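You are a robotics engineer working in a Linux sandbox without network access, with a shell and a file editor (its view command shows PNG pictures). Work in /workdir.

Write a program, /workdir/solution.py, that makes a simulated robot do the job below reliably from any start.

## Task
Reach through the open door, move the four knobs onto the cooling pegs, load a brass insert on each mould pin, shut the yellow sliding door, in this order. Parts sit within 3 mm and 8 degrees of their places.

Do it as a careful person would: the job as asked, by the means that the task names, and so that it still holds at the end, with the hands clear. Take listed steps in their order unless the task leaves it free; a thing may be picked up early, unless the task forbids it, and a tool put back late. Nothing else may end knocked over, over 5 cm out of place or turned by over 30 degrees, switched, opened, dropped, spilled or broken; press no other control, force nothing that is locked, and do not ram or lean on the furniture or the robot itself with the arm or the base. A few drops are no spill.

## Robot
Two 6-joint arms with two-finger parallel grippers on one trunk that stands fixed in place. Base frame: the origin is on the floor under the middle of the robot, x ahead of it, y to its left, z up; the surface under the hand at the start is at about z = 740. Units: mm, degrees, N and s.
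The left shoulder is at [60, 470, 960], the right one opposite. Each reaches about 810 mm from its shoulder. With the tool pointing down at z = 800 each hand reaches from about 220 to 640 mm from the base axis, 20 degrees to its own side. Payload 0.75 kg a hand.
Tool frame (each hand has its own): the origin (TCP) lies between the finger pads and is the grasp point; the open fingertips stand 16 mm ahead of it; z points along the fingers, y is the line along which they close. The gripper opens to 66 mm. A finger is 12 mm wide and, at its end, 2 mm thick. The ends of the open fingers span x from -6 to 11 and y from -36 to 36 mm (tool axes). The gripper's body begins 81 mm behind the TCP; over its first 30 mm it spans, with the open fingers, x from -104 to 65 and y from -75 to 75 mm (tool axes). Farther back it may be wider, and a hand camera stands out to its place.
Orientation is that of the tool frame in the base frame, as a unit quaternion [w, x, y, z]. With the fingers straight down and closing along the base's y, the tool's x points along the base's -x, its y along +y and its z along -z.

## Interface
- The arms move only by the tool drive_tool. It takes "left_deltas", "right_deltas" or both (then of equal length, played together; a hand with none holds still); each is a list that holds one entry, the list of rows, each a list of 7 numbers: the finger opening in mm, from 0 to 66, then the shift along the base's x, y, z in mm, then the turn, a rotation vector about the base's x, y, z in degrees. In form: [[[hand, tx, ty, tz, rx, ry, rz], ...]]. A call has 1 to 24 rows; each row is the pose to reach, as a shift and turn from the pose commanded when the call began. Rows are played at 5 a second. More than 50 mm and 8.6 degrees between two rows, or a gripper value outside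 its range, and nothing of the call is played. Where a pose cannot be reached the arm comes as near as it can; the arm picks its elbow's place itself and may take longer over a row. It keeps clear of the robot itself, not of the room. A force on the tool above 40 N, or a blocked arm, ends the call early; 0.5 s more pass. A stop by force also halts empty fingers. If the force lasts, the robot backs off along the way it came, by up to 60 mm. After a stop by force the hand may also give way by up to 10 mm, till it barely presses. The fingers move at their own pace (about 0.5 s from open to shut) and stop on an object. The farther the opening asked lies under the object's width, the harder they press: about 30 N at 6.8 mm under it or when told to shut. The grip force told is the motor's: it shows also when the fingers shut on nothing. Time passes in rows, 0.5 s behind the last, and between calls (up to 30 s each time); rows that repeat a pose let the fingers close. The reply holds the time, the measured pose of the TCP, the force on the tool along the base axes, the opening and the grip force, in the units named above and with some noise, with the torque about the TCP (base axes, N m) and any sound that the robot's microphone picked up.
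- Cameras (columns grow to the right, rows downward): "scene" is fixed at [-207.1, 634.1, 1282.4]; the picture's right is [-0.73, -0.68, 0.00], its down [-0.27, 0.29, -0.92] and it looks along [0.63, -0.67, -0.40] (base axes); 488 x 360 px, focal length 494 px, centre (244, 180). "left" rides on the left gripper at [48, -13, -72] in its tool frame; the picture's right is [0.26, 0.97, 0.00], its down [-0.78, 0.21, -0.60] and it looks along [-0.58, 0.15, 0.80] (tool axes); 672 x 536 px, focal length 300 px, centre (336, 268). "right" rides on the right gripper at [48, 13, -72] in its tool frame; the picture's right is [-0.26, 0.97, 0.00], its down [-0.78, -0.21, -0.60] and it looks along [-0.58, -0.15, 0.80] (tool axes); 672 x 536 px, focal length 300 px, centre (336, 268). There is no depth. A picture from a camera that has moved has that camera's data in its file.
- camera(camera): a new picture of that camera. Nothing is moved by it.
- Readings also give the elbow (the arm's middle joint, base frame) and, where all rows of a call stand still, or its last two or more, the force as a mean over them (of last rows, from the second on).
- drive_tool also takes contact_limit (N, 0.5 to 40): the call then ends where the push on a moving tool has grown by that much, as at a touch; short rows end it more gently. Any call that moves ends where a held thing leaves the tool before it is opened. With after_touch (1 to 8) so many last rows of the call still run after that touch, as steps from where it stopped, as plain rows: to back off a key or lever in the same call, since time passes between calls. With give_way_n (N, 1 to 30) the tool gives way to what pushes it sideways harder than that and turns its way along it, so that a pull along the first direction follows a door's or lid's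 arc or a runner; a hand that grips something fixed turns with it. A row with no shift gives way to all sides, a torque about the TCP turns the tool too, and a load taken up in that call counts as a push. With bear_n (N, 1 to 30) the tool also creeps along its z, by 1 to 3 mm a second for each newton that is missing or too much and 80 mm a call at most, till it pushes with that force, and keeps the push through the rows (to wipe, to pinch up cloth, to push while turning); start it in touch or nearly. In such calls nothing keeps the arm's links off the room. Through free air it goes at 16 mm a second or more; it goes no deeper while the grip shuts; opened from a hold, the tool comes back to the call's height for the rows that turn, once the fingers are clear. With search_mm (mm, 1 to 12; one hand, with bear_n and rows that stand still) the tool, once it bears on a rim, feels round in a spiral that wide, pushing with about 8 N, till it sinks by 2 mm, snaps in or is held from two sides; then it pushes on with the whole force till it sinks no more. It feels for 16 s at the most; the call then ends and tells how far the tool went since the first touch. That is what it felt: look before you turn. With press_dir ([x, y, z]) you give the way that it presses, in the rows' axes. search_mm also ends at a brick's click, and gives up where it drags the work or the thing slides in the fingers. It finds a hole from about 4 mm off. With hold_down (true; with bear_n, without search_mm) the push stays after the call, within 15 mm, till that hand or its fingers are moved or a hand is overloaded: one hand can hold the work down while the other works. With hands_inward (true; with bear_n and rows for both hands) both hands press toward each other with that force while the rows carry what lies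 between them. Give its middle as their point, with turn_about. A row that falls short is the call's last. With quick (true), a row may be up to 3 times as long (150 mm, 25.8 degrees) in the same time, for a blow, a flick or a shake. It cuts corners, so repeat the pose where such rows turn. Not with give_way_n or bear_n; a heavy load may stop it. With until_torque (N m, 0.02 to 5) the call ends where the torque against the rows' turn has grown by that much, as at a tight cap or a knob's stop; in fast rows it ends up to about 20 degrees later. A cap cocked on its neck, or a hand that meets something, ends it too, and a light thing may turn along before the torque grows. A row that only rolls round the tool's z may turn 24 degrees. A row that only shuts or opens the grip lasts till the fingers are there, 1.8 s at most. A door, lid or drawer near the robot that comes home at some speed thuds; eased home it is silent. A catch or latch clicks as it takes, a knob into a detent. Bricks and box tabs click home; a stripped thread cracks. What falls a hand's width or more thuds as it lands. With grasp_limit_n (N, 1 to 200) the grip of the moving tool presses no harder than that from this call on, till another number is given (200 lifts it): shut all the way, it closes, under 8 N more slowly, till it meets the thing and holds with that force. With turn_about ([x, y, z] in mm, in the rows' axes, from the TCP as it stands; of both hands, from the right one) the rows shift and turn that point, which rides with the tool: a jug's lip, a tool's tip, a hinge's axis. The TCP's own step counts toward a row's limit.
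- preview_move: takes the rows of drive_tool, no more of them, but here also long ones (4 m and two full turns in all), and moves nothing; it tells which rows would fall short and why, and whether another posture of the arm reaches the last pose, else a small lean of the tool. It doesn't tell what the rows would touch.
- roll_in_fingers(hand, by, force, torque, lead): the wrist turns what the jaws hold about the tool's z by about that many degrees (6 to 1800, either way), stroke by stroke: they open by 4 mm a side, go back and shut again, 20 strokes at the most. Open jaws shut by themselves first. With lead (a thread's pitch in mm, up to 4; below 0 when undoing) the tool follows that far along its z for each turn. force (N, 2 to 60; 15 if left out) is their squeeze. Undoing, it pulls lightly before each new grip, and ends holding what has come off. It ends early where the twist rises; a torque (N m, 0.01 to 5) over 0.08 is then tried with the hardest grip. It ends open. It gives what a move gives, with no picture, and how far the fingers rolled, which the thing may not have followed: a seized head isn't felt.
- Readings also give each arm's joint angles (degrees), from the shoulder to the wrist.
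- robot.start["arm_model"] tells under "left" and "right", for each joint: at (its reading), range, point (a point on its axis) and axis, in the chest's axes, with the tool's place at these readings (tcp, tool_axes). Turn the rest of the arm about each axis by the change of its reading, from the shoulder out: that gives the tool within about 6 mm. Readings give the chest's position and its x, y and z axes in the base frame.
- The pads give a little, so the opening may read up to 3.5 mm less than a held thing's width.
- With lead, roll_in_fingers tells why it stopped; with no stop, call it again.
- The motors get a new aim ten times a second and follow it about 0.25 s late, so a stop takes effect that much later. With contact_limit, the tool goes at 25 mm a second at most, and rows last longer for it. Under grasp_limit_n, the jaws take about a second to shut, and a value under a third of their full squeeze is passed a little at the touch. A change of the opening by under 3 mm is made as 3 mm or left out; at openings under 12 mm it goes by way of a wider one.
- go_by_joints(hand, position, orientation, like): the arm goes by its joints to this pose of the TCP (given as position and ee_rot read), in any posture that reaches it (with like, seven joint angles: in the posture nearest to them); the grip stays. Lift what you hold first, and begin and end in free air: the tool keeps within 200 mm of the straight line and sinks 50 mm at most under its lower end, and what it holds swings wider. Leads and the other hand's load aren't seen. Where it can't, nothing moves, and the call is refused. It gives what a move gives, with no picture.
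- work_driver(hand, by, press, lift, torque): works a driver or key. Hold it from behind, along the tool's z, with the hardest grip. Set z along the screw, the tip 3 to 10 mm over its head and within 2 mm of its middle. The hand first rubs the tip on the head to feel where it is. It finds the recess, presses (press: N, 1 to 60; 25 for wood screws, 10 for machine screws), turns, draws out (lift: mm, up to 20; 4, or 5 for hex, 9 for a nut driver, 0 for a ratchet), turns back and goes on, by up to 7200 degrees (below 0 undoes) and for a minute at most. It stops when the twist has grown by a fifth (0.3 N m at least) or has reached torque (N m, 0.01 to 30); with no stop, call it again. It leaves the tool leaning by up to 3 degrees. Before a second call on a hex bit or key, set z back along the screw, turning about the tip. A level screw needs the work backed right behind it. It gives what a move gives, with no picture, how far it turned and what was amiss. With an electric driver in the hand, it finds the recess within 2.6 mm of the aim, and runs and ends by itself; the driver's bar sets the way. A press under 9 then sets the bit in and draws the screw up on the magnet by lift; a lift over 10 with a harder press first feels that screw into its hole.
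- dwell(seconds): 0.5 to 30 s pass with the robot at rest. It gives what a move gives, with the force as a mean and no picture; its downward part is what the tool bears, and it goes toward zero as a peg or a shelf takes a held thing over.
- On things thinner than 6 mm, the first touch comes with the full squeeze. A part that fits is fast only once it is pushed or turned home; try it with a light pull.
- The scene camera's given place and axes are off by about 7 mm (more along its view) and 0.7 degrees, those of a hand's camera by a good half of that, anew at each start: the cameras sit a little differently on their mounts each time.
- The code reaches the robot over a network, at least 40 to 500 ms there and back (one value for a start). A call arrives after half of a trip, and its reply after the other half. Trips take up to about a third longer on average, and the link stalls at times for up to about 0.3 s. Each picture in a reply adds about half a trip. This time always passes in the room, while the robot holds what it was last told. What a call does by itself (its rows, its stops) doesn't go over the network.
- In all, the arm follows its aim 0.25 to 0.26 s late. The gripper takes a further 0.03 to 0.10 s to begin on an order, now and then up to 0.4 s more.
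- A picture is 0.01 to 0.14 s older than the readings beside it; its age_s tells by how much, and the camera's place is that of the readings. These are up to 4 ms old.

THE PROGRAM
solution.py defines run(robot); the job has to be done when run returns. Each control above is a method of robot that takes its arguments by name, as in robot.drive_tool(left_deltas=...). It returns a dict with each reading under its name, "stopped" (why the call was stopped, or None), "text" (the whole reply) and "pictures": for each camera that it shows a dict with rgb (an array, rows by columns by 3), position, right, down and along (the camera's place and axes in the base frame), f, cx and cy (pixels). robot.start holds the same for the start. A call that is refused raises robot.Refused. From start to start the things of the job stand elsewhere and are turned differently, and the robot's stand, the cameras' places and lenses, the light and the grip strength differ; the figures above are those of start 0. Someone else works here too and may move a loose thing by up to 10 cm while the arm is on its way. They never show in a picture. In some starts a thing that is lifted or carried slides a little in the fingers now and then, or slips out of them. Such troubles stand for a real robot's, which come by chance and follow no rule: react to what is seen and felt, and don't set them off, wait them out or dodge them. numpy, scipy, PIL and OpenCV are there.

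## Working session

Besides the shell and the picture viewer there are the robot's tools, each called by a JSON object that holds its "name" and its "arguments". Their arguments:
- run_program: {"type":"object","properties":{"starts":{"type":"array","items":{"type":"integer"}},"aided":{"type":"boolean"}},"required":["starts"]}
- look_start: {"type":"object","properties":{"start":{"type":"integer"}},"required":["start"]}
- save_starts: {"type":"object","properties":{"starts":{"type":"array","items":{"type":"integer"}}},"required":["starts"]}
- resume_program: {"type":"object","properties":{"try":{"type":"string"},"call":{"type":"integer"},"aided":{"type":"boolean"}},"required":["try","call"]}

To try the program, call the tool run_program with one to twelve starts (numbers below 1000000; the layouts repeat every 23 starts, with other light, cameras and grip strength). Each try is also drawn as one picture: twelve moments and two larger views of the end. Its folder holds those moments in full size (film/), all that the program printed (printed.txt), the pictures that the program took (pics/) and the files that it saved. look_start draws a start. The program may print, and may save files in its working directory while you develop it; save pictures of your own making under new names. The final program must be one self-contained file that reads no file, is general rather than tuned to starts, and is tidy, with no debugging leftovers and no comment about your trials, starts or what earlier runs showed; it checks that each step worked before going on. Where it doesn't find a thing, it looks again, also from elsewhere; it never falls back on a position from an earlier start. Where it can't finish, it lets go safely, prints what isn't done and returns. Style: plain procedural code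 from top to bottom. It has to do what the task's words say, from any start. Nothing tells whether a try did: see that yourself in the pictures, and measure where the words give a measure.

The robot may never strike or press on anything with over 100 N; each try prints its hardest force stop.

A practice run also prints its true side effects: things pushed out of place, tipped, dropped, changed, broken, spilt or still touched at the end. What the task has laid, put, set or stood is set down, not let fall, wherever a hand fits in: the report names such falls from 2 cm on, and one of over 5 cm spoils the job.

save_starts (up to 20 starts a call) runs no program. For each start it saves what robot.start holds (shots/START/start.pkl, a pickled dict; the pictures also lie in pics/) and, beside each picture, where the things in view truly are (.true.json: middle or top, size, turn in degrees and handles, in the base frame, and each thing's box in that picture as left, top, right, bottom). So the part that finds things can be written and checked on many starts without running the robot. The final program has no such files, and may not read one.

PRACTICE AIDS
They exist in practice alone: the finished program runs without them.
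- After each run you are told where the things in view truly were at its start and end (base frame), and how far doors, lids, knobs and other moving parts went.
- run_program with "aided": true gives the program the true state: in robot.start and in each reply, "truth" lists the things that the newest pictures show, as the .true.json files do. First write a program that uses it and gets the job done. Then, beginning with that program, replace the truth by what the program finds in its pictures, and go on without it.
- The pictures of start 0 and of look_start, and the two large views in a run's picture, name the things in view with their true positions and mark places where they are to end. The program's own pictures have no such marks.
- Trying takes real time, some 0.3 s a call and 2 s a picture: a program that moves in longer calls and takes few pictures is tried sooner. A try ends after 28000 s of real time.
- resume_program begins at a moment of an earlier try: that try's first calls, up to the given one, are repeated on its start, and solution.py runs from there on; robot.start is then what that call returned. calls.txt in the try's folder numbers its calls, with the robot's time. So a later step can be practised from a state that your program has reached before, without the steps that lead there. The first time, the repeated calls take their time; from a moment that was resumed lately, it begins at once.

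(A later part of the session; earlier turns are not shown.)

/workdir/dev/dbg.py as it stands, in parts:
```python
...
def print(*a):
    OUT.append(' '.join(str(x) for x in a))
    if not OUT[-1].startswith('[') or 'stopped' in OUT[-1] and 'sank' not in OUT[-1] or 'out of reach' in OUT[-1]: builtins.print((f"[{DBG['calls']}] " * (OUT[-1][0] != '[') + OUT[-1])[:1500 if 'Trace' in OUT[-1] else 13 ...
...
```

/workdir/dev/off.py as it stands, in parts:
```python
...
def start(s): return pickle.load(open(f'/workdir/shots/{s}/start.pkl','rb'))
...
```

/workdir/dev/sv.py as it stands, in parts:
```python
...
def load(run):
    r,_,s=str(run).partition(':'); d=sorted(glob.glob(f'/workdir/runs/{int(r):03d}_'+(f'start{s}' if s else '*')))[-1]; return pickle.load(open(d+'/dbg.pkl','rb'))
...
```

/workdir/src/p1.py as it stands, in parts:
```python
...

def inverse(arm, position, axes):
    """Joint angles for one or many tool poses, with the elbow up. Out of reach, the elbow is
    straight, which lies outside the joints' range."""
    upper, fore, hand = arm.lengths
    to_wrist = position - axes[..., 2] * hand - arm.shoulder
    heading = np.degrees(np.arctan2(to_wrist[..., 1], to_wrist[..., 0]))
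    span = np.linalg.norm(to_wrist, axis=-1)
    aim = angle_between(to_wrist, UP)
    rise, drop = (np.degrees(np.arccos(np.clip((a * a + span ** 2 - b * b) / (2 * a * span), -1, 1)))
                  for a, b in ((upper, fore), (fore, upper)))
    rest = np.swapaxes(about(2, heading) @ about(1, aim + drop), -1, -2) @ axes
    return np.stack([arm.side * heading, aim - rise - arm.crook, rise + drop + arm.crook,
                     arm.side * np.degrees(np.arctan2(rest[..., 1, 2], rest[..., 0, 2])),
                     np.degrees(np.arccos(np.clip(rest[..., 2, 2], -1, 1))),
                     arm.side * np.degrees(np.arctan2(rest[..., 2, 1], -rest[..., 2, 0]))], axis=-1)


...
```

View /workdir/pics/mould42.png

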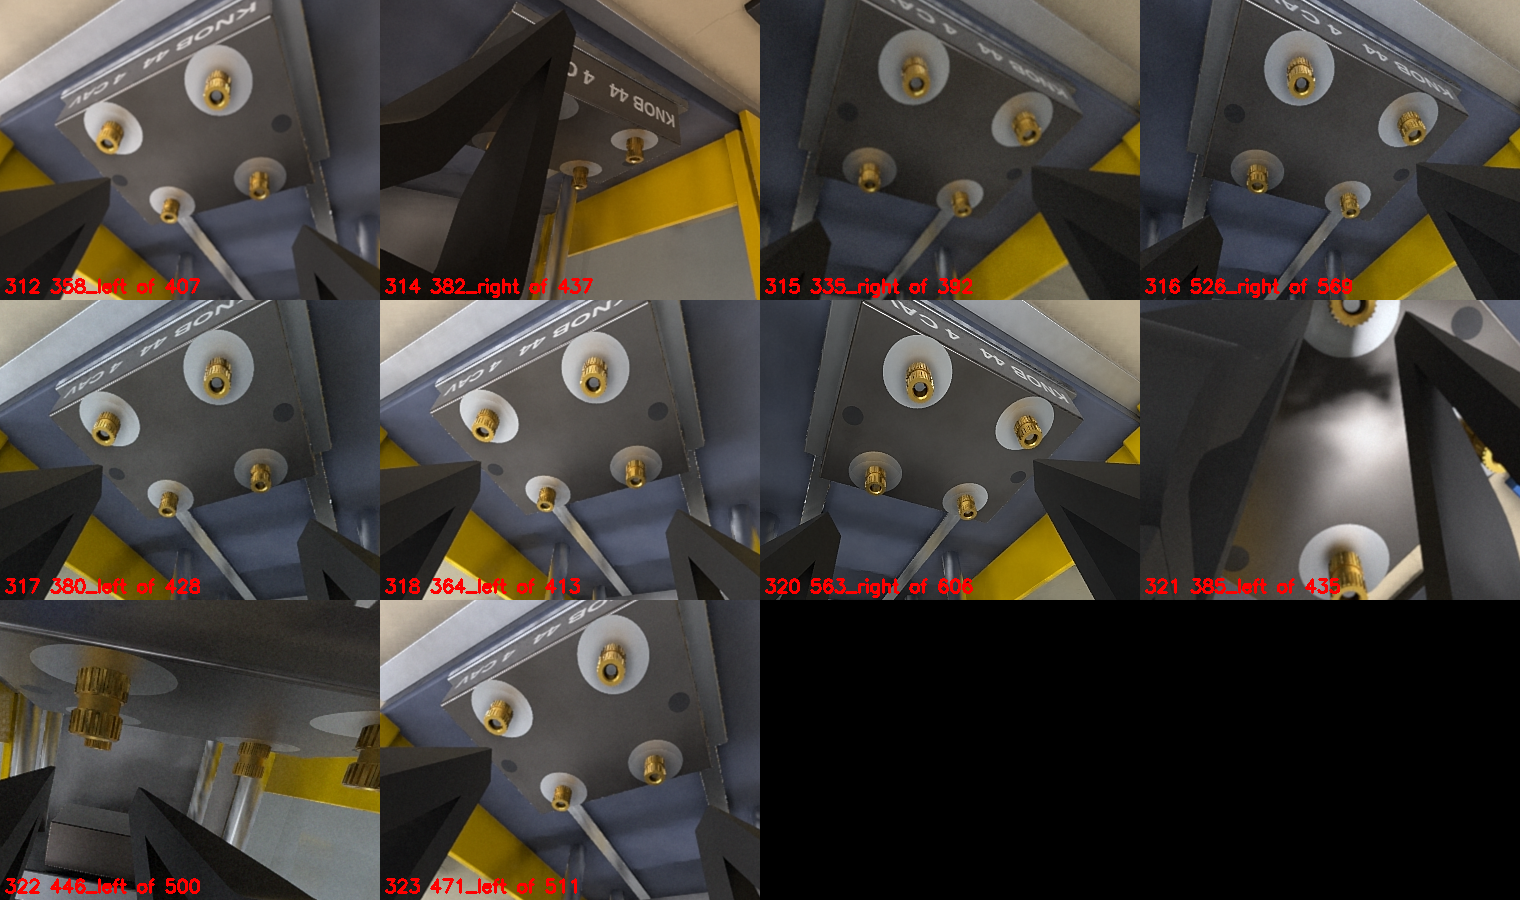

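View /workdir/pics/mould.png

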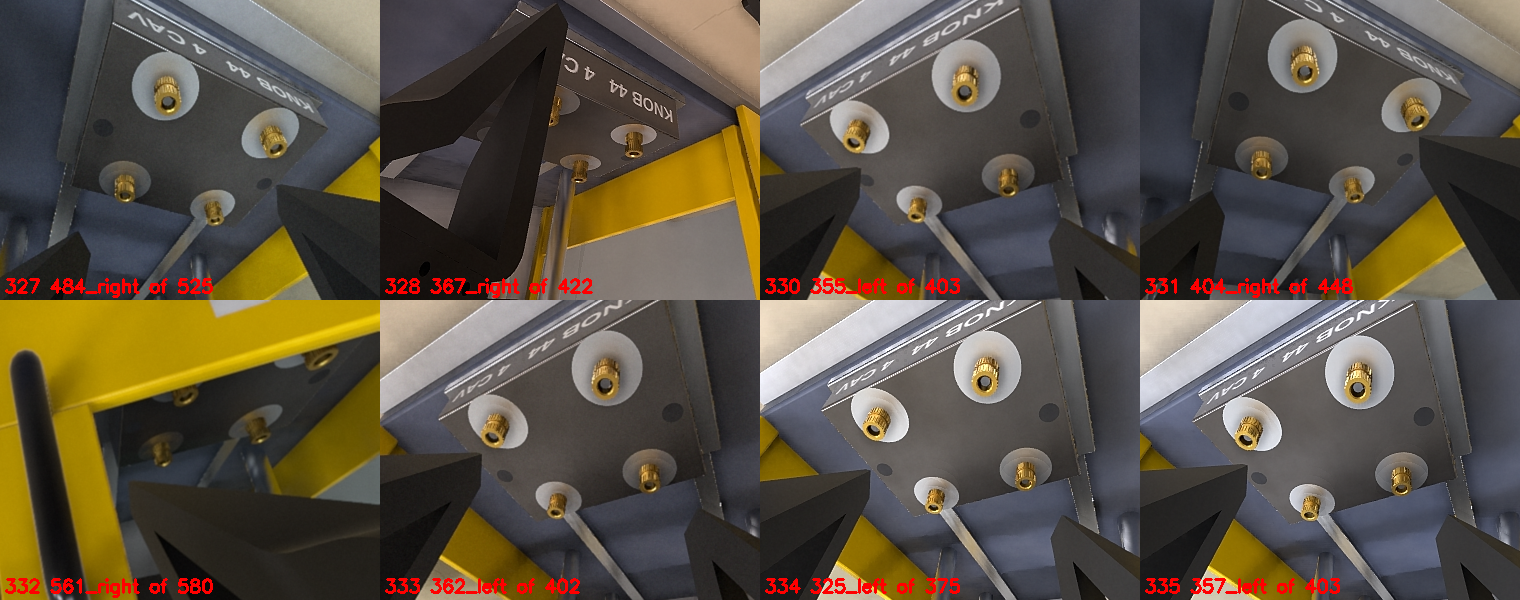

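```bash
cd /workdir && cat > dev/bestpics.py <<'E'
# bestpics.py RUN:START:X:Y:mould|rack ... : of the program's last pictures, the one that shows the four places clear of the fingers
import sys,glob,json,cv2,numpy as np
ims=[]
for a in sys.argv[1:]:
    r,s,x,y,what=a.split(':'); c=np.array([float(x),float(y),844.])
    P=c+np.array([(a,b,0) for a in (42,-42) for b in (44,-44)]) if what=='mould' else c+np.array([(-193,-190+70*k,-78) for k in (1.5,.5,-.5,-1.5)])
    f=sorted(glob.glob(f'/workdir/runs/{int(r):03d}_start{s}/pics/*.png'),key=lambda p:int(p.split('/')[-1].split('_')[0]))
    best=None
    for p in [p for p in f if 'scene' not in p][-12:]:
        j=json.load(open(p[:-4]+'.json')); R=np.array([j[k] for k in ('right','down','along')])
        q=(P-j['position'])@R.T; px=q[:,:2]/q[:,2:]*j['f']+[j['cx'],j['cy']]
        im=cv2.imread(p).astype(float); n=0
        for (u,v),z in zip(px,q[:,2]):
            if z>90 and 0<u<672 and 0<v<536:
                w=im[max(int(v)-22,0):int(v)+22,max(int(u)-22,0):int(u)+22]
                n+=((w[...,2]-w[...,0]>40).mean()>0.03) if what=='mould' else (w.mean()>90)
        k=(n,int(p.split('/')[-1].split('_')[0])*0-q[:,2].mean())
        if best is None or k>best[0]: best=(k,p)
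    p=best[1]; im=cv2.resize(cv2.imread(p),(470,375),interpolation=cv2.INTER_AREA)
    cv2.putText(im,s+' '+p.split('/')[-1][:-4]+' of '+f[-1].split('/')[-1][:3],(4,368),0,.6,(0,0,255),2); ims.append(im)
while len(ims)%3: ims.append(np.zeros_like(ims[0]))
cv2.imwrite('/workdir/pics/best.png',np.vstack([np.hstack(ims[k:k+3]) for k in range(0,len(ims),3)]))
E
python3 dev/bestpics.py 42:314:475:-10:mould 42:321:475:90:mould 42:322:475:-10:mould 43:328:475:-10:mould 42:320:475:-10:rack 43:330:475:-10:rack; awk '{print $4}' runs/043_start335/calls.txt | sort | uniq -c; awk 'NF>4' runs/043_start335/calls.txt | head; ls runs/043_start335/film; tail -50 runs/043_start335/calls.txt | tr '\n' ';'
```

```text
     69 camera
    288 drive_tool
00_0s.png
01_36s.png
02_72s.png
03_97s.png
04_123s.png
05_157s.png
06_222s.png
07_275s.png
08_346s.png
09_433s.png
10_601s.png
11_705s.png
308 589.0 s drive_tool;309 590.6 s drive_tool;310 590.9 s camera;311 593.8 s drive_tool;312 594.0 s camera;313 598.0 s drive_tool;314 601.4 s drive_tool;315 605.4 s drive_tool;316 610.2 s drive_tool;317 611.8 s drive_tool;318 612.0 s camera;319 615.4 s drive_tool;320 615.7 s camera;321 621.0 s drive_tool;322 621.2 s camera;323 625.3 s drive_tool;324 630.5 s drive_tool;325 632.3 s drive_tool;326 632.6 s camera;327 635.7 s drive_tool;328 638.0 s drive_tool;329 639.4 s drive_tool;330 640.8 s drive_tool;331 642.4 s drive_tool;332 646.2 s drive_tool;333 647.8 s drive_tool;334 651.5 s drive_tool;335 653.1 s drive_tool;336 656.9 s drive_tool;337 658.5 s drive_tool;338 661.5 s drive_tool;339 663.1 s drive_tool;340 664.6 s drive_tool;341 666.2 s drive_tool;342 667.8 s drive_tool;343 669.4 s drive_tool;344 671.0 s drive_tool;345 672.4 s drive_tool;346 674.0 s drive_tool;347 675.5 s drive_tool;348 678.5 s drive_tool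;349 678.8 s camera;350 684.0 s drive_tool;351 686.8 s drive_tool;352 691.4 s drive_tool;353 694.5 s drive_tool;354 697.5 s drive_tool;355 697.8 s camera;356 701.4 s drive_tool;357 704.5 s drive_tool;
```

View /workdir/pics/best.png

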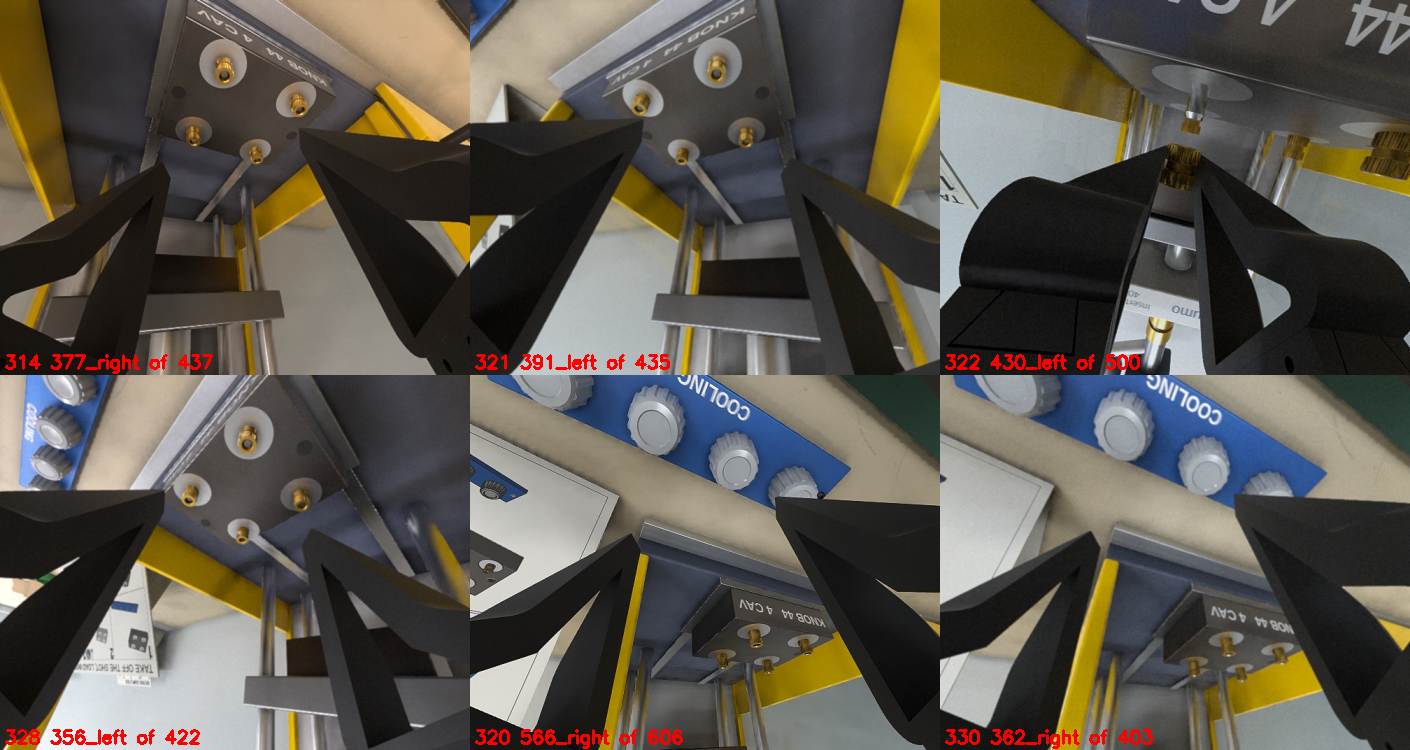

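```bash
cd /workdir && python3 - <<'E'
L=[l.split() for l in open('runs/043_start335/calls.txt')]
t=[0]+[float(l[1]) for l in L]
print(' '.join(('\n' if l[3]=='camera' else '')+(f"[{l[0]}cam]" if l[3]=='camera' else f"{b-a:.1f}") for l,a,b in zip(L,t,t[1:])))
E
cat build.sh; sed -n 1,200p dev/dbg.py | cut -c1-190
```

```text
1.3 2.6 2.2 2.6 
[5cam] 
[6cam] 14.4 3.2 4.1 2.8 
[11cam] 2.4 1.6 1.6 1.6 1.4 
[17cam] 1.9 1.6 2.4 
[21cam] 2.6 2.9 
[24cam] 2.2 
[26cam] 2.0 1.4 1.4 1.4 1.4 1.3 1.4 1.4 1.4 1.6 1.6 1.4 1.4 1.4 1.6 
[42cam] 2.0 2.4 
[45cam] 5.2 3.4 4.0 3.5 3.0 4.6 
[52cam] 2.2 1.6 1.6 1.6 1.4 
[58cam] 1.9 1.6 2.4 
[62cam] 2.5 3.2 3.2 2.4 
[67cam] 2.2 
[69cam] 2.4 1.5 1.6 1.6 1.6 1.6 1.6 1.6 1.5 
[79cam] 2.0 2.4 
[82cam] 2.9 4.0 1.5 1.4 
[87cam] 2.5 1.6 1.6 1.6 
[92cam] 2.0 1.6 2.4 
[96cam] 3.4 4.6 2.2 
[100cam] 2.2 
[102cam] 2.6 1.5 1.6 1.6 1.8 1.8 1.8 2.0 1.6 
[112cam] 1.6 2.4 
[115cam] 3.8 3.2 3.8 3.0 5.2 1.4 
[122cam] 2.2 1.6 1.3 1.6 1.4 
[128cam] 1.9 1.6 2.4 
[132cam] 2.7 2.6 
[135cam] 2.4 
[137cam] 2.2 1.3 1.4 1.4 1.4 1.6 1.4 1.4 1.3 1.4 1.4 1.4 1.4 1.4 1.6 1.6 1.5 1.4 1.4 1.6 
[158cam] 1.9 2.4 
[161cam] 4.8 3.8 4.4 4.6 1.6 
[167cam] 3.4 
[169cam] 5.4 
[171cam] 5.4 4.8 
[174cam] 2.2 1.8 1.6 1.6 
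[179cam] 2.1 1.6 2.4 
[183cam] 3.3 1.8 
[186cam] 2.9 
[188cam] 2.6 1.3 1.4 1.6 1.6 1.4 1.4 1.6 1.4 1.5 
[199cam] 2.3 2.4 
[202cam] 6.4 5.0 5.2 
[206cam] 2.3 2.0 2.1 1.8 
[211cam] 1.7 1.8 2.4 
[215cam] 3.5 3.4 3.5 3.4 
[220cam] 2.1 
[222cam] 2.1 1.4 1.4 1.5 1.4 1.4 1.4 1.4 1.6 
[232cam] 1.9 2.4 
[235cam] 5.7 3.2 3.0 4.9 3.8 3.8 1.6 
[243cam] 2.2 1.8 1.9 1.8 
[248cam] 1.8 1.4 2.4 
[252cam] 3.7 2.8 
[255cam] 2.5 
[257cam] 2.5 1.8 1.3 1.4 1.5 1.4 1.4 1.5 1.4 1.4 1.6 
[269cam] 2.2 2.4 
[272cam] 5.9 5.1 5.5 2.5 1.6 
[278cam] 2.4 2.0 2.0 1.8 
[283cam] 1.9 1.6 2.4 
[287cam] 5.4 3.9 3.8 
[291cam] 2.4 
[293cam] 2.5 1.4 1.4 1.3 1.6 1.4 1.4 1.4 1.3 1.7 
[304cam] 2.2 2.4 
[307cam] 3.0 1.6 
[310cam] 2.9 
[312cam] 4.0 3.4 4.0 4.8 1.6 
[318cam] 3.4 
[320cam] 5.3 
[322cam] 4.1 5.2 1.8 
[326cam] 3.1 2.3 1.4 1.4 1.6 3.8 1.6 3.7 1.6 3.8 1.6 3.0 1.6 1.5 1.6 1.6 1.6 1.6 1.4 1.6 1.5 3.0 
[349cam] 5.2 2.8 4.6 3.1 3.0 
[355cam] 3.6 3.1
#!/bin/bash
# build.sh [RUN CALL [door]]
cd /workdir
R=None
if [ -n "$1" ]; then R="('$(ls -d /workdir/runs/$1*| tail -1)/dbg.pkl', $2${3:+, 1})"; fi
(cat src/p[0-9].py; echo; echo "RESUME = $R"; echo "DROPS = (${DROPS:-0,0,0})"; cat dev/dbg.py) > solution.py
python3 -c "import solution"


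def strain(arm):
    """How far the command leads the TCP beyond what the joints' play explains."""
    lead, half_play = arm.command - arm.q, joint_play(arm)
    return forward(arm, arm.q + lead - np.clip(lead, -half_play, half_play))[0] - forward(arm, arm.q)[0]




import pickle, time, traceback
DBG = dict(views=[], steps=[], notes=[], t0=time.time(), calls=0, truth=None)
np.set_printoptions(precision=1, suppress=True, linewidth=170)
import builtins
OUT = []
def print(*a):
    OUT.append(' '.join(str(x) for x in a))
    if not OUT[-1].startswith('[') or 'stopped' in OUT[-1] and 'sank' not in OUT[-1] or 'out of reach' in OUT[-1]: builtins.print((f"[{DBG['calls']}] " * (OUT[-1][0] != '[') + OUT[-1])[:1500
def NOTE(*a):
    print(f"[{DBG['calls']}]", *[round(float(x), 1) if isinstance(x, (float, np.floating)) else x for x in a])
def TRACE(world, arm, before, reply):
    DBG['steps'].append((DBG['calls'], arm.name, before, arm.q.copy(), arm.command.copy(), arm.gap, arm.force, reply['stopped'], reply['time_s']))
    extra = [l for l in reply['text'].split('\n') if not l.startswith(('left', 'right', 'time_s', 'chest', 'stops so far', 'head pan')) or 'stopped' in l or 'out of reach' in l]
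    if extra: print(f"[{DBG['calls']}]   ", ' | '.join(extra).replace(', approached as far as the arm can','')[:300])
def TRUE(world, part):
    th = DBG['truth'] or []
    door = [t for t in th if 'door' in t['name']]
    th = [t for t in th if part.kind.name in t['name']]
    if not th or not door: return ()
    if 'off' not in DBG: DBG['off'] = np.array(door[0]['centre'][:2]) + [81, -383.4]
    c = part.centre + np.append(DBG['off'] - world.state[24:26], 0)
    t = min(th, key=lambda t: np.linalg.norm(t['centre'] - c))
    return 'ERR', c - t['centre'], 'tilt', round(angle_between(part.axis, UP)), t.get('tilt')
LOG = []
def SEEN(world, view):
    fits = [(w, f.kind.name, g, f.centre, f.axis, f.score, f.shown, None) for w, g, f in LOG]; LOG.clear()
    DBG['views'].append(dict(call=DBG['calls'], arm=view.arm.name, q=view.q, gap=view.gap, f=view.f, centre=view.centre, jpg=cv2.imencode('.png', view.raw)[1],
        state=world.state.copy(), cov=world.cov.copy(), support=view.support, mounts=[a.mount for a in world.arms], fits=fits, truth=DBG['truth'],
        parts=[(p.kind.name, p.centre.copy(), p.axis.copy(), among(p, [a.held for a in world.arms])) for p in world.parts], grip=view.arm.grip if view.arm.held else None))
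    h = view.arm.held
    print(f"[{DBG['calls']}] view {len(DBG['views'])-1} {view.arm.name}", ' '.join(f'{a}/{b}' for a, b in view.support.values()), 'K%d I%d' % (len(parts_of(world, KNOB)), len(parts_of(world,
          *(('held', view.arm.grip[0], np.round(np.degrees(np.arctan2(view.arm.grip[1][0], -view.arm.grip[1][2])), 1), np.round(np.degrees(view.arm.grip[1][1]), 1), 'score %.2f shown %.2f' %
def wrap(name, before=None, after=None, always=None):
    f = globals()[name]
    def g(*a, **k):
        if before: before(*a)
        try: r = f(*a, **k)
        finally:
            if always: always(*a)
        if after: after(r, *a)
        return r
    globals()[name] = g
def top(name):
    f = globals()[name]
    def g(world, *a):
        if sys._getframe(1).f_code.co_name in ('move_parts', 'shut_door'): SNAP(world)
        return f(world, *a)
    globals()[name] = g
import sys
wrap('study', always=SEEN)
wrap('best_fit', after=lambda f, w, v, o, kind, near, axes: LOG.append(('check' if sys._getframe(2).f_code.co_name == 'check_part' else 'find', near, f)))
wrap('measure_held', after=lambda r, w, v: LOG.append(('held', v.arm.held.centre, v.arm.held)))
wrap('play', before=lambda w, arm, c: DBG.update(before=arm.q), after=lambda r, w, arm, c: TRACE(w, arm, DBG['before'], DBG['reply']))
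wrap('next_job', after=lambda j, w, k: j[0] < np.inf and NOTE('job', j[0], j[1].name, j[2].kind.name, j[2].centre, j[2].axis, j[5], j[3][:, 2]))
wrap('roomy_grip', after=lambda r, w, arm, part, *a: NOTE('grip', r[0].opening, r[1] - part.centre))
wrap('reach_round', always=lambda w, arm, point, f, al: NOTE('at grip', point - tool_pose(w, arm)[0] - tool_pose(w, arm)[1] @ f.pad, arm.force))
wrap('set_fingers', after=lambda r, w, arm, o: o == 0 and NOTE('gap', arm.gap))
wrap('choose_target', after=lambda r, *a: NOTE('put', r[0], r[2], r[1][:, 2]))
wrap('lower', after=lambda r, w, arm, t, *a: NOTE('lower', held_miss(w, arm, t), strain(arm), arm.force))
wrap('door_job', after=lambda r, w, g: NOTE('door', r[0].name, r[1][:, 2], r[2], door_gap(w)))
wrap('push_door', after=lambda r, w, arm, g: NOTE('slid', door_gap(w), arm.force, arm.gap, w.clicked))
wrap('move_door', after=lambda r, w, g: NOTE('door seen', r, door_gap(w)))
wrap('look_again', before=lambda w, parts: parts and NOTE('look again', *[p.centre for p in parts]))
wrap('search', before=lambda w: NOTE('search', [k.name for k in missing(w)]))
def SNAP(world):
    import copy
    parts = [dict({k: v for k, v in vars(p).items() if k not in ('view', 'debug')}, kind=p.kind.name) for p in world.parts]
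    arms = [dict(vars(a), held=next((i for i, p in enumerate(world.parts) if p is a.held), None)) for a in world.arms]
    rest = {k: v for k, v in vars(world).items() if k not in ('robot', 'arms', 'parts', 'turn_of')}
    DBG.setdefault('snaps', {})[DBG['calls']] = copy.deepcopy((parts, arms, rest, world.turn_of.name))
def UNSNAP(snap, robot):
    kinds = dict(knob=KNOB, insert=INSERT)
    parts = [SimpleNamespace(**dict({'trusted': False, **p}, kind=kinds[p['kind']], view=None)) for p in snap[0]]
    arms = [SimpleNamespace(**dict({'cocked': False, 'gripped_at': a['grip'] and a['grip'][0], **a}, held=None if a['held'] is None else parts[a['held']])) for a in snap[1]]
    rest = dict(snap[2]); rest.setdefault("lost", {"knob"} if rest.pop("knob_lost", 0) else set())
    return SimpleNamespace(robot=robot, parts=parts, arms=arms, turn_of=kinds[snap[3]], **rest)
_new_view, _run = new_view, run
def new_view(arm, picture):
    v = _new_view(arm, picture); v.raw = np.asarray(picture['rgb'])[..., :3].astype(np.uint8); return v
_put = put
def put(world, arm, wanted):
    name = arm.held.kind.name; DBG[name] = DBG.get(name, 0) + 1
    if 'rng' not in DBG:
        DBG['rng'] = np.random.default_rng(int(np.asarray(DBG['start']['pictures']['left']['rgb'], float).sum()) + DROPS[2])
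        DBG['when'] = dict(knob=DBG['rng'].choice(range(1, 5), DROPS[0], False), insert=DBG['rng'].choice(range(1, 5), DROPS[1], False))
    DBG['drop'] = DBG[name] in DBG['when'][name]
    try: _put(world, arm, wanted)
    finally: DBG['drop'] = False
for name in ('put', 'next_job', 'search', 'confirm', 'move_door'): top(name)
class Counting:
    def __init__(s, r): s.r = r; s.start = r.start; s.Refused = r.Refused
    def __getattr__(s, n):
        def f(**k):
            if n == 'drive_tool' and DBG.get('drop'):
                rows = [v for kk, v in k.items() if 'deltas' in kk][0][0]
                if len(rows) >= 7 and rows[0][0] == 0 and (DBG['rng'].random() < 0.6):
                    j = DBG['rng'].integers(1, len(rows) - 4); DBG['drop'] = False
                    for row in rows[j:j + 2]: row[0] = 66
                    print('practice drop in row', j, 'of', len(rows))
            r = DBG['reply'] = getattr(s.r, n)(**k); DBG['calls'] += 1
            if n == 'camera': DBG['truth'] = r.get('truth')
            return r
        return f
def run(robot):
    DBG['start'] = robot.start
    try:
        if RESUME:
            global new_world, find_machine, move_parts
            old = pickle.load(open(RESUME[0], 'rb')); DBG['calls'] = RESUME[1]; DBG['start'] = old['start']
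            w = UNSNAP(old['snaps'][RESUME[1]], Counting(robot)); first = w.turn_of
            new_world = lambda r: w; find_machine = lambda w: None; _mp = move_parts
            move_parts = lambda w, kind: None if (kind is KNOB and first is INSERT) or RESUME[2:] else _mp(w, kind)
        _run(Counting(robot))
    except Exception: print(traceback.format_exc())
    print('real', round(time.time() - DBG['t0']), 'cpu', round(time.process_time()))
    open('log.txt', 'w').write('\n'.join(OUT) + '\n')
    DBG.pop('reply', 0); pickle.dump(DBG, open('dbg.pkl', 'wb'))
```

```bash
cd /workdir && cp solution.py dev/final_candidate_3.py && cat > solution.py <<'E'
def run(robot):
    print([l for l in robot.start["text"].split("\n") if "stop" in l or "wrist_force" in l or "_position" in l], robot.start["stopped"])
E
```

```text
(no output)
```

{"name": "resume_program", "arguments": {"try": "043_start335", "call": 325}}

```text
start 335: the program ran to its end; ended at 632 s after 0 calls; force stops 1, the hardest at 40 N; side effects: none; picture: runs/044_start335/film.png
truly, at the start (base frame, mm): fluted knob middle [433.0, 33.0, 849.0], turned -90.0 degrees; brass insert middle [351.0, 301.0, 749.0], turned 162.0 degrees; fluted knob middle [459.0, -35.0, 849.0], turned -89.0 degrees; brass insert middle [277.0, 24.0, 749.0], turned -177.0 degrees; fluted knob middle [517.0, 33.0, 849.0], turned -90.0 degrees; brass insert middle [280.0, 304.0, 749.0], turned 149.0 degrees; fluted knob middle [517.0, -54.0, 849.0], turned -90.0 degrees; brass insert middle [321.0, 117.0, 749.0], turned 16.0 degrees; yellow sliding door middle [394.0, 373.0, 1003.0], slid to 395.0 (shut 0.0, open 395.0); leaflet middle [396.0, -501.0, 873.0], turned -103.0 degrees
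truly, at the end (base frame, mm): fluted knob middle [282.0, -95.0, 766.0], turned -109.0 degrees; brass insert middle [517.0, 34.0, 844.0], turned 127.0 degrees; fluted knob middle [282.0, -305.0, 766.0], turned 179.0 degrees; brass insert middle [433.0, -54.0, 844.0], turned 163.0 degrees; fluted knob middle [282.0, -165.0, 766.0], turned -140.0 degrees; brass insert middle [433.0, 34.0, 844.0], turned -118.0 degrees; fluted knob middle [282.0, -235.0, 766.0], turned -140.0 degrees; brass insert middle [517.0, -53.0, 844.0], turned 1.0 degrees; yellow sliding door middle [394.0, 373.0, 1003.0], slid to 395.0 (shut 0.0, open 395.0); leaflet middle [396.0, -501.0, 873.0], turned -103.0 degrees
truly, parts that move: yellow sliding door slides from 0 (shut) to 395 (open) mm: 395 at the start, 395 to 395 on the way, 395 at the end
['left_position: [298.5, 247.2, 964.8]', 'left_wrist_force: [-0.1, -1.1, 1.6]', 'right_position: [215.8, -409.6, 980.9]', 'right_wrist_force: [2.6, 2.0, 0.1]', 'stops so far: 1, the hardest at 40 N'] None
```

{"name": "resume_program", "arguments": {"try": "043_start335", "call": 160}}

```text
start 335: the program ran to its end; ended at 293 s after 0 calls; force stops 1, the hardest at 40 N; side effects: none; picture: runs/045_start335/film.png
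truly, at the start (base frame, mm): fluted knob middle [433.0, 33.0, 849.0], turned -90.0 degrees; brass insert middle [351.0, 301.0, 749.0], turned 162.0 degrees; fluted knob middle [459.0, -35.0, 849.0], turned -89.0 degrees; brass insert middle [277.0, 24.0, 749.0], turned -177.0 degrees; fluted knob middle [517.0, 33.0, 849.0], turned -90.0 degrees; brass insert middle [280.0, 304.0, 749.0], turned 149.0 degrees; fluted knob middle [517.0, -54.0, 849.0], turned -90.0 degrees; brass insert middle [321.0, 117.0, 749.0], turned 16.0 degrees; yellow sliding door middle [394.0, 373.0, 1003.0], slid to 395.0 (shut 0.0, open 395.0); leaflet middle [396.0, -501.0, 873.0], turned -103.0 degrees
truly, at the end (base frame, mm): fluted knob middle [282.0, -95.0, 766.0], turned -109.0 degrees; brass insert middle [351.0, 301.0, 749.0], turned 162.0 degrees; fluted knob middle [282.0, -305.0, 766.0], turned 179.0 degrees; brass insert middle [277.0, 24.0, 749.0], turned -177.0 degrees; fluted knob middle [282.0, -165.0, 766.0], turned -140.0 degrees; brass insert middle [280.0, 304.0, 749.0], turned 149.0 degrees; fluted knob middle [282.0, -235.0, 766.0], turned -140.0 degrees; brass insert middle [321.0, 117.0, 749.0], turned 16.0 degrees; yellow sliding door middle [394.0, 373.0, 1003.0], slid to 395.0 (shut 0.0, open 395.0); leaflet middle [396.0, -501.0, 873.0], turned -103.0 degrees
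truly, parts that move: yellow sliding door slides from 0 (shut) to 395 (open) mm: 395 at the start, 395 to 395 on the way, 395 at the end
['left_position: [277.5, -163.0, 802.9]', 'left_wrist_force: [0.0, -0.9, -3.7]', 'right_position: [216.5, -407.6, 982.8]', 'right_wrist_force: [0.4, 0.9, -0.3]', 'stops so far: 1, the hardest at 40 N'] None
```

{"name": "resume_program", "arguments": {"try": "043_start335", "call": 156}}

```text
start 335: the program ran to its end; ended at 287 s after 0 calls; force stops 1, the hardest at 40 N; side effects: ip knob is still touched; picture: runs/046_start335/film.png
truly, at the start (base frame, mm): fluted knob middle [433.0, 33.0, 849.0], turned -90.0 degrees; brass insert middle [351.0, 301.0, 749.0], turned 162.0 degrees; fluted knob middle [459.0, -35.0, 849.0], turned -89.0 degrees; brass insert middle [277.0, 24.0, 749.0], turned -177.0 degrees; fluted knob middle [517.0, 33.0, 849.0], turned -90.0 degrees; brass insert middle [280.0, 304.0, 749.0], turned 149.0 degrees; fluted knob middle [517.0, -54.0, 849.0], turned -90.0 degrees; brass insert middle [321.0, 117.0, 749.0], turned 16.0 degrees; yellow sliding door middle [394.0, 373.0, 1003.0], slid to 395.0 (shut 0.0, open 395.0); leaflet middle [396.0, -501.0, 873.0], turned -103.0 degrees
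truly, at the end (base frame, mm): fluted knob middle [282.0, -95.0, 766.0], turned -109.0 degrees; brass insert middle [351.0, 301.0, 749.0], turned 162.0 degrees; fluted knob middle [282.0, -305.0, 766.0], turned 179.0 degrees; brass insert middle [277.0, 24.0, 749.0], turned -177.0 degrees; fluted knob middle [282.0, -165.0, 766.0], turned -140.0 degrees; brass insert middle [280.0, 304.0, 749.0], turned 149.0 degrees; fluted knob middle [282.0, -235.0, 766.0], turned -140.0 degrees; brass insert middle [321.0, 117.0, 749.0], turned 16.0 degrees; yellow sliding door middle [394.0, 373.0, 1003.0], slid to 395.0 (shut 0.0, open 395.0); leaflet middle [396.0, -501.0, 873.0], turned -103.0 degrees
truly, parts that move: yellow sliding door slides from 0 (shut) to 395 (open) mm: 395 at the start, 395 to 395 on the way, 395 at the end
['left_position: [278.8, -166.9, 774.6]', 'left_wrist_force: [-4.3, 10.8, 8.3]', 'right_position: [216.5, -407.6, 982.7]', 'right_wrist_force: [0.5, 0.9, -0.3]', 'stops so far: 1, the hardest at 40 N'] None
```

```bash
cd /workdir && cat dev/picsheet.py | head -20; ls runs/043_start335/pics/*.png | sed 's/.*\///' | tr '\n' ' '
```

```text
import sys,glob,cv2,numpy as np
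d=glob.glob(f'/workdir/runs/{int(sys.argv[1]):03d}_start{sys.argv[2]}')[0]; ims=[]
for n in sys.argv[3:]:
    p=glob.glob(f'{d}/pics/{int(n):03d}_*.png')[0]
    im=cv2.resize(cv2.imread(p),(470,375),interpolation=cv2.INTER_AREA); cv2.putText(im,p.split('/')[-1][:-4],(4,18),0,.6,(0,0,255),2); ims.append(im)
while len(ims)%4: ims.append(np.zeros_like(ims[0]))
cv2.imwrite('/workdir/pics/last.png',np.vstack([np.hstack(ims[k:k+4]) for k in range(0,len(ims),4)]))
000_left.png 000_right.png 000_scene.png 006_left.png 007_right.png 014_left.png 022_left.png 027_left.png 031_left.png 033_left.png 053_left.png 057_left.png 067_right.png 075_right.png 080_right.png 086_right.png 088_right.png 100_right.png 104_right.png 110_right.png 116_right.png 120_right.png 125_right.png 127_right.png 139_right.png 142_right.png 151_left.png 157_left.png 162_left.png 165_left.png 167_left.png 190_left.png 194_left.png 201_right.png 203_right.png 205_right.png 209_right.png 214_right.png 219_right.png 222_right.png 224_right.png 236_right.png 239_right.png 244_left.png 249_left.png 253_left.png 259_left.png 261_left.png 272_left.png 275_left.png 284_right.png 289_right.png 293_right.png 297_right.png 299_right.png 311_right.png 315_right.png 321_left.png 327_left.png 331_left.png 335_left.png 337_left.png 349_left.png 352_left.png 355_left.png 357_left.png 364_right.png 366_right.png 368_right.png 372_left.png 397_left.png 403_right.png 
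```

```bash
cd /workdir && python3 dev/picsheet.py 43 335 165 167 190 194; cat > solution.py <<'E'
def run(robot):
    print([l for l in robot.start["text"].split("\n") if "stop" in l or "left_wrist_force" in l or "left_position" in l], robot.start["stopped"])
E
python3 - <<'E'
import json,glob
for n in (162,165,167,190,194):
    j=json.load(open(glob.glob(f'/workdir/runs/043_start335/pics/{n}_*.json')[0])); print(n,j['position'],j['along'])
E
```

```text
162 [436.2, 44.3, 929.4] [0.895, -0.1698, -0.4125]
165 [239.9, -94.4, 859.3] [0.4485, -0.7967, -0.4051]
167 [241.0, -96.9, 837.9] [0.447, -0.7967, -0.4069]
190 [240.7, -98.9, 813.6] [0.4411, -0.7902, -0.4254]
194 [240.0, -96.1, 843.2] [0.4353, -0.784, -0.4424]
```

View /workdir/pics/last.png

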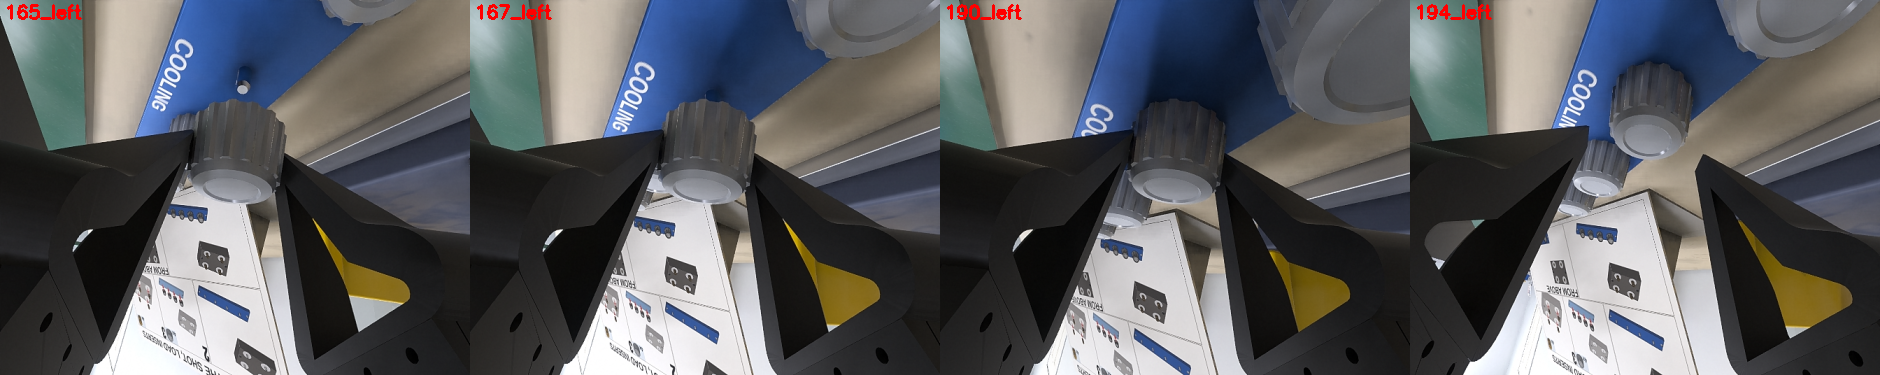

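{"name": "resume_program", "arguments": {"try": "043_start335", "call": 137}}

```text
start 335: the program ran to its end; ended at 259 s after 0 calls; force stops 1, the hardest at 40 N; side effects: ip knob is still touched; picture: runs/047_start335/film.png
truly, at the start (base frame, mm): fluted knob middle [433.0, 33.0, 849.0], turned -90.0 degrees; brass insert middle [351.0, 301.0, 749.0], turned 162.0 degrees; fluted knob middle [459.0, -35.0, 849.0], turned -89.0 degrees; brass insert middle [277.0, 24.0, 749.0], turned -177.0 degrees; fluted knob middle [517.0, 33.0, 849.0], turned -90.0 degrees; brass insert middle [280.0, 304.0, 749.0], turned 149.0 degrees; fluted knob middle [517.0, -54.0, 849.0], turned -90.0 degrees; brass insert middle [321.0, 117.0, 749.0], turned 16.0 degrees; yellow sliding door middle [394.0, 373.0, 1003.0], slid to 395.0 (shut 0.0, open 395.0); leaflet middle [396.0, -501.0, 873.0], turned -103.0 degrees
truly, at the end (base frame, mm): fluted knob middle [282.0, -95.0, 766.0], turned -109.0 degrees; brass insert middle [351.0, 301.0, 749.0], turned 162.0 degrees; fluted knob middle [282.0, -305.0, 766.0], turned 179.0 degrees; brass insert middle [277.0, 24.0, 749.0], turned -177.0 degrees; fluted knob middle [283.0, -164.0, 792.0], turned -140.0 degrees; fluted knob middle [282.0, -235.0, 766.0], turned -140.0 degrees; yellow sliding door middle [394.0, 373.0, 1003.0], slid to 395.0 (shut 0.0, open 395.0); leaflet middle [396.0, -501.0, 873.0], turned -103.0 degrees
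truly, parts that move: yellow sliding door slides from 0 (shut) to 395 (open) mm: 395 at the start, 395 to 395 on the way, 395 at the end
[] None
```

{"name": "resume_program", "arguments": {"try": "043_start335", "call": 99}}

```text
start 335: the program ran to its end; ended at 191 s after 0 calls; force stops 0; side effects: ip knob is still touched; picture: runs/048_start335/film.png
truly, at the start (base frame, mm): fluted knob middle [433.0, 33.0, 849.0], turned -90.0 degrees; brass insert middle [351.0, 301.0, 749.0], turned 162.0 degrees; fluted knob middle [459.0, -35.0, 849.0], turned -89.0 degrees; brass insert middle [277.0, 24.0, 749.0], turned -177.0 degrees; fluted knob middle [517.0, 33.0, 849.0], turned -90.0 degrees; brass insert middle [280.0, 304.0, 749.0], turned 149.0 degrees; fluted knob middle [517.0, -54.0, 849.0], turned -90.0 degrees; brass insert middle [321.0, 117.0, 749.0], turned 16.0 degrees; yellow sliding door middle [394.0, 373.0, 1003.0], slid to 395.0 (shut 0.0, open 395.0); leaflet middle [396.0, -501.0, 873.0], turned -103.0 degrees
truly, at the end (base frame, mm): fluted knob middle [282.0, -95.0, 766.0], turned -109.0 degrees; brass insert middle [351.0, 301.0, 749.0], turned 162.0 degrees; fluted knob middle [279.0, -305.0, 811.0], turned -180.0 degrees; brass insert middle [277.0, 24.0, 749.0], turned -177.0 degrees; fluted knob middle [517.0, 33.0, 849.0], turned -90.0 degrees; brass insert middle [280.0, 304.0, 749.0], turned 149.0 degrees; fluted knob middle [282.0, -235.0, 766.0], turned -140.0 degrees; brass insert middle [321.0, 117.0, 749.0], turned 16.0 degrees; yellow sliding door middle [394.0, 373.0, 1003.0], slid to 395.0 (shut 0.0, open 395.0); leaflet middle [396.0, -501.0, 873.0], turned -103.0 degrees
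truly, parts that move: yellow sliding door slides from 0 (shut) to 395 (open) mm: 395 at the start, 395 to 395 on the way, 395 at the end
['left_position: [209.4, 416.5, 981.0]', 'left_wrist_force: [-0.1, -0.1, 0.1]'] None
```

{"name": "resume_program", "arguments": {"try": "043_start335", "call": 113}}

```text
start 335: the program ran to its end; ended at 212 s after 0 calls; force stops 1, the hardest at 40 N; side effects: none; picture: runs/049_start335/film.png
truly, at the start (base frame, mm): fluted knob middle [433.0, 33.0, 849.0], turned -90.0 degrees; brass insert middle [351.0, 301.0, 749.0], turned 162.0 degrees; fluted knob middle [459.0, -35.0, 849.0], turned -89.0 degrees; brass insert middle [277.0, 24.0, 749.0], turned -177.0 degrees; fluted knob middle [517.0, 33.0, 849.0], turned -90.0 degrees; brass insert middle [280.0, 304.0, 749.0], turned 149.0 degrees; fluted knob middle [517.0, -54.0, 849.0], turned -90.0 degrees; brass insert middle [321.0, 117.0, 749.0], turned 16.0 degrees; yellow sliding door middle [394.0, 373.0, 1003.0], slid to 395.0 (shut 0.0, open 395.0); leaflet middle [396.0, -501.0, 873.0], turned -103.0 degrees
truly, at the end (base frame, mm): brass insert middle [351.0, 301.0, 749.0], turned 162.0 degrees; fluted knob middle [282.0, -305.0, 766.0], turned 179.0 degrees; fluted knob middle [517.0, 33.0, 849.0], turned -90.0 degrees; brass insert middle [280.0, 304.0, 749.0], turned 149.0 degrees; fluted knob middle [282.0, -235.0, 766.0], turned -140.0 degrees; brass insert middle [321.0, 117.0, 749.0], turned 16.0 degrees; yellow sliding door middle [394.0, 373.0, 1003.0], slid to 395.0 (shut 0.0, open 395.0); leaflet middle [396.0, -501.0, 873.0], turned -103.0 degrees
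truly, parts that move: yellow sliding door slides from 0 (shut) to 395 (open) mm: 395 at the start, 395 to 395 on the way, 395 at the end
['left_position: [209.4, 416.5, 981.0]', 'left_wrist_force: [-0.2, -0.1, 0.1]', 'stops so far: 1, the hardest at 40 N', 'stopped in row 1 (right hand): the force on the tool passed its limit at 40 N (the readings are from after the stop); the commanded pose is now the measured one'] stopped in row 1 (right hand): the force on the tool passed its limit at 40 N (the readings are from after the stop); the commanded pose is now the measured one
```

```bash
cd /workdir && cat > solution.py <<'E'
def run(robot):
    print([l for l in robot.start["text"].split("\n") if "stop" in l or "right_" in l])
E
python3 dev/picsheet.py 43 335 125 127 139 142
```

```text
(no output)
```

View /workdir/pics/last.png

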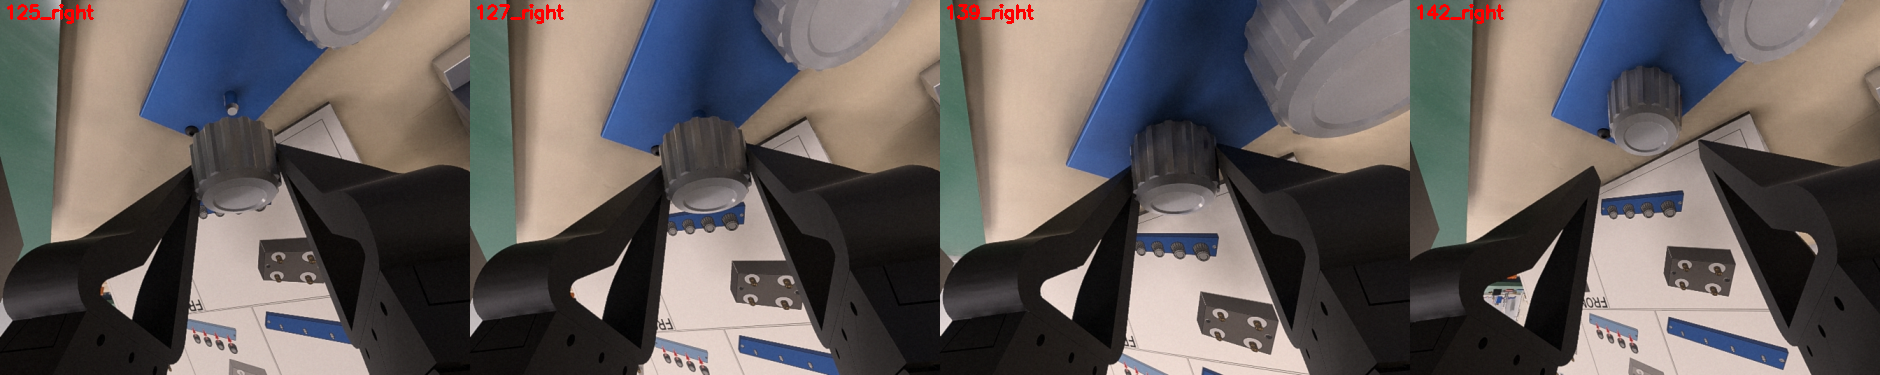

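{"name": "resume_program", "arguments": {"try": "043_start335", "call": 111}}

```text
start 335: the program ran to its end; ended at 211 s after 0 calls; force stops 0; side effects: ip knob is still touched; picture: runs/050_start335/film.png
truly, at the start (base frame, mm): fluted knob middle [433.0, 33.0, 849.0], turned -90.0 degrees; brass insert middle [351.0, 301.0, 749.0], turned 162.0 degrees; fluted knob middle [459.0, -35.0, 849.0], turned -89.0 degrees; brass insert middle [277.0, 24.0, 749.0], turned -177.0 degrees; fluted knob middle [517.0, 33.0, 849.0], turned -90.0 degrees; brass insert middle [280.0, 304.0, 749.0], turned 149.0 degrees; fluted knob middle [517.0, -54.0, 849.0], turned -90.0 degrees; brass insert middle [321.0, 117.0, 749.0], turned 16.0 degrees; yellow sliding door middle [394.0, 373.0, 1003.0], slid to 395.0 (shut 0.0, open 395.0); leaflet middle [396.0, -501.0, 873.0], turned -103.0 degrees
truly, at the end (base frame, mm): brass insert middle [351.0, 301.0, 749.0], turned 162.0 degrees; fluted knob middle [282.0, -305.0, 767.0], turned 178.0 degrees; fluted knob middle [517.0, 33.0, 849.0], turned -90.0 degrees; brass insert middle [280.0, 304.0, 749.0], turned 149.0 degrees; fluted knob middle [282.0, -235.0, 766.0], turned -140.0 degrees; brass insert middle [321.0, 117.0, 749.0], turned 16.0 degrees; yellow sliding door middle [394.0, 373.0, 1003.0], slid to 395.0 (shut 0.0, open 395.0); leaflet middle [396.0, -501.0, 873.0], turned -103.0 degrees
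truly, parts that move: yellow sliding door slides from 0 (shut) to 395 (open) mm: 395 at the start, 395 to 395 on the way, 395 at the end
['right_position: [281.9, -298.4, 771.5]', 'right_ee_rot: [0.193, 0.344, 0.914, -0.096]', 'right_wrist_force: [-0.2, -1.8, 2.4]', 'right_wrist_torque: [0.19, -0.08, 0.04]', 'right_finger_gap: 40.2', 'right_finger_force: 26.0', 'right_joint angles: [54.8, 19.4, 0.0, 135.0, -41.1, 38.8, 131.5]', 'right_elbow: [149.9, -342.9, 1223.0]']
```

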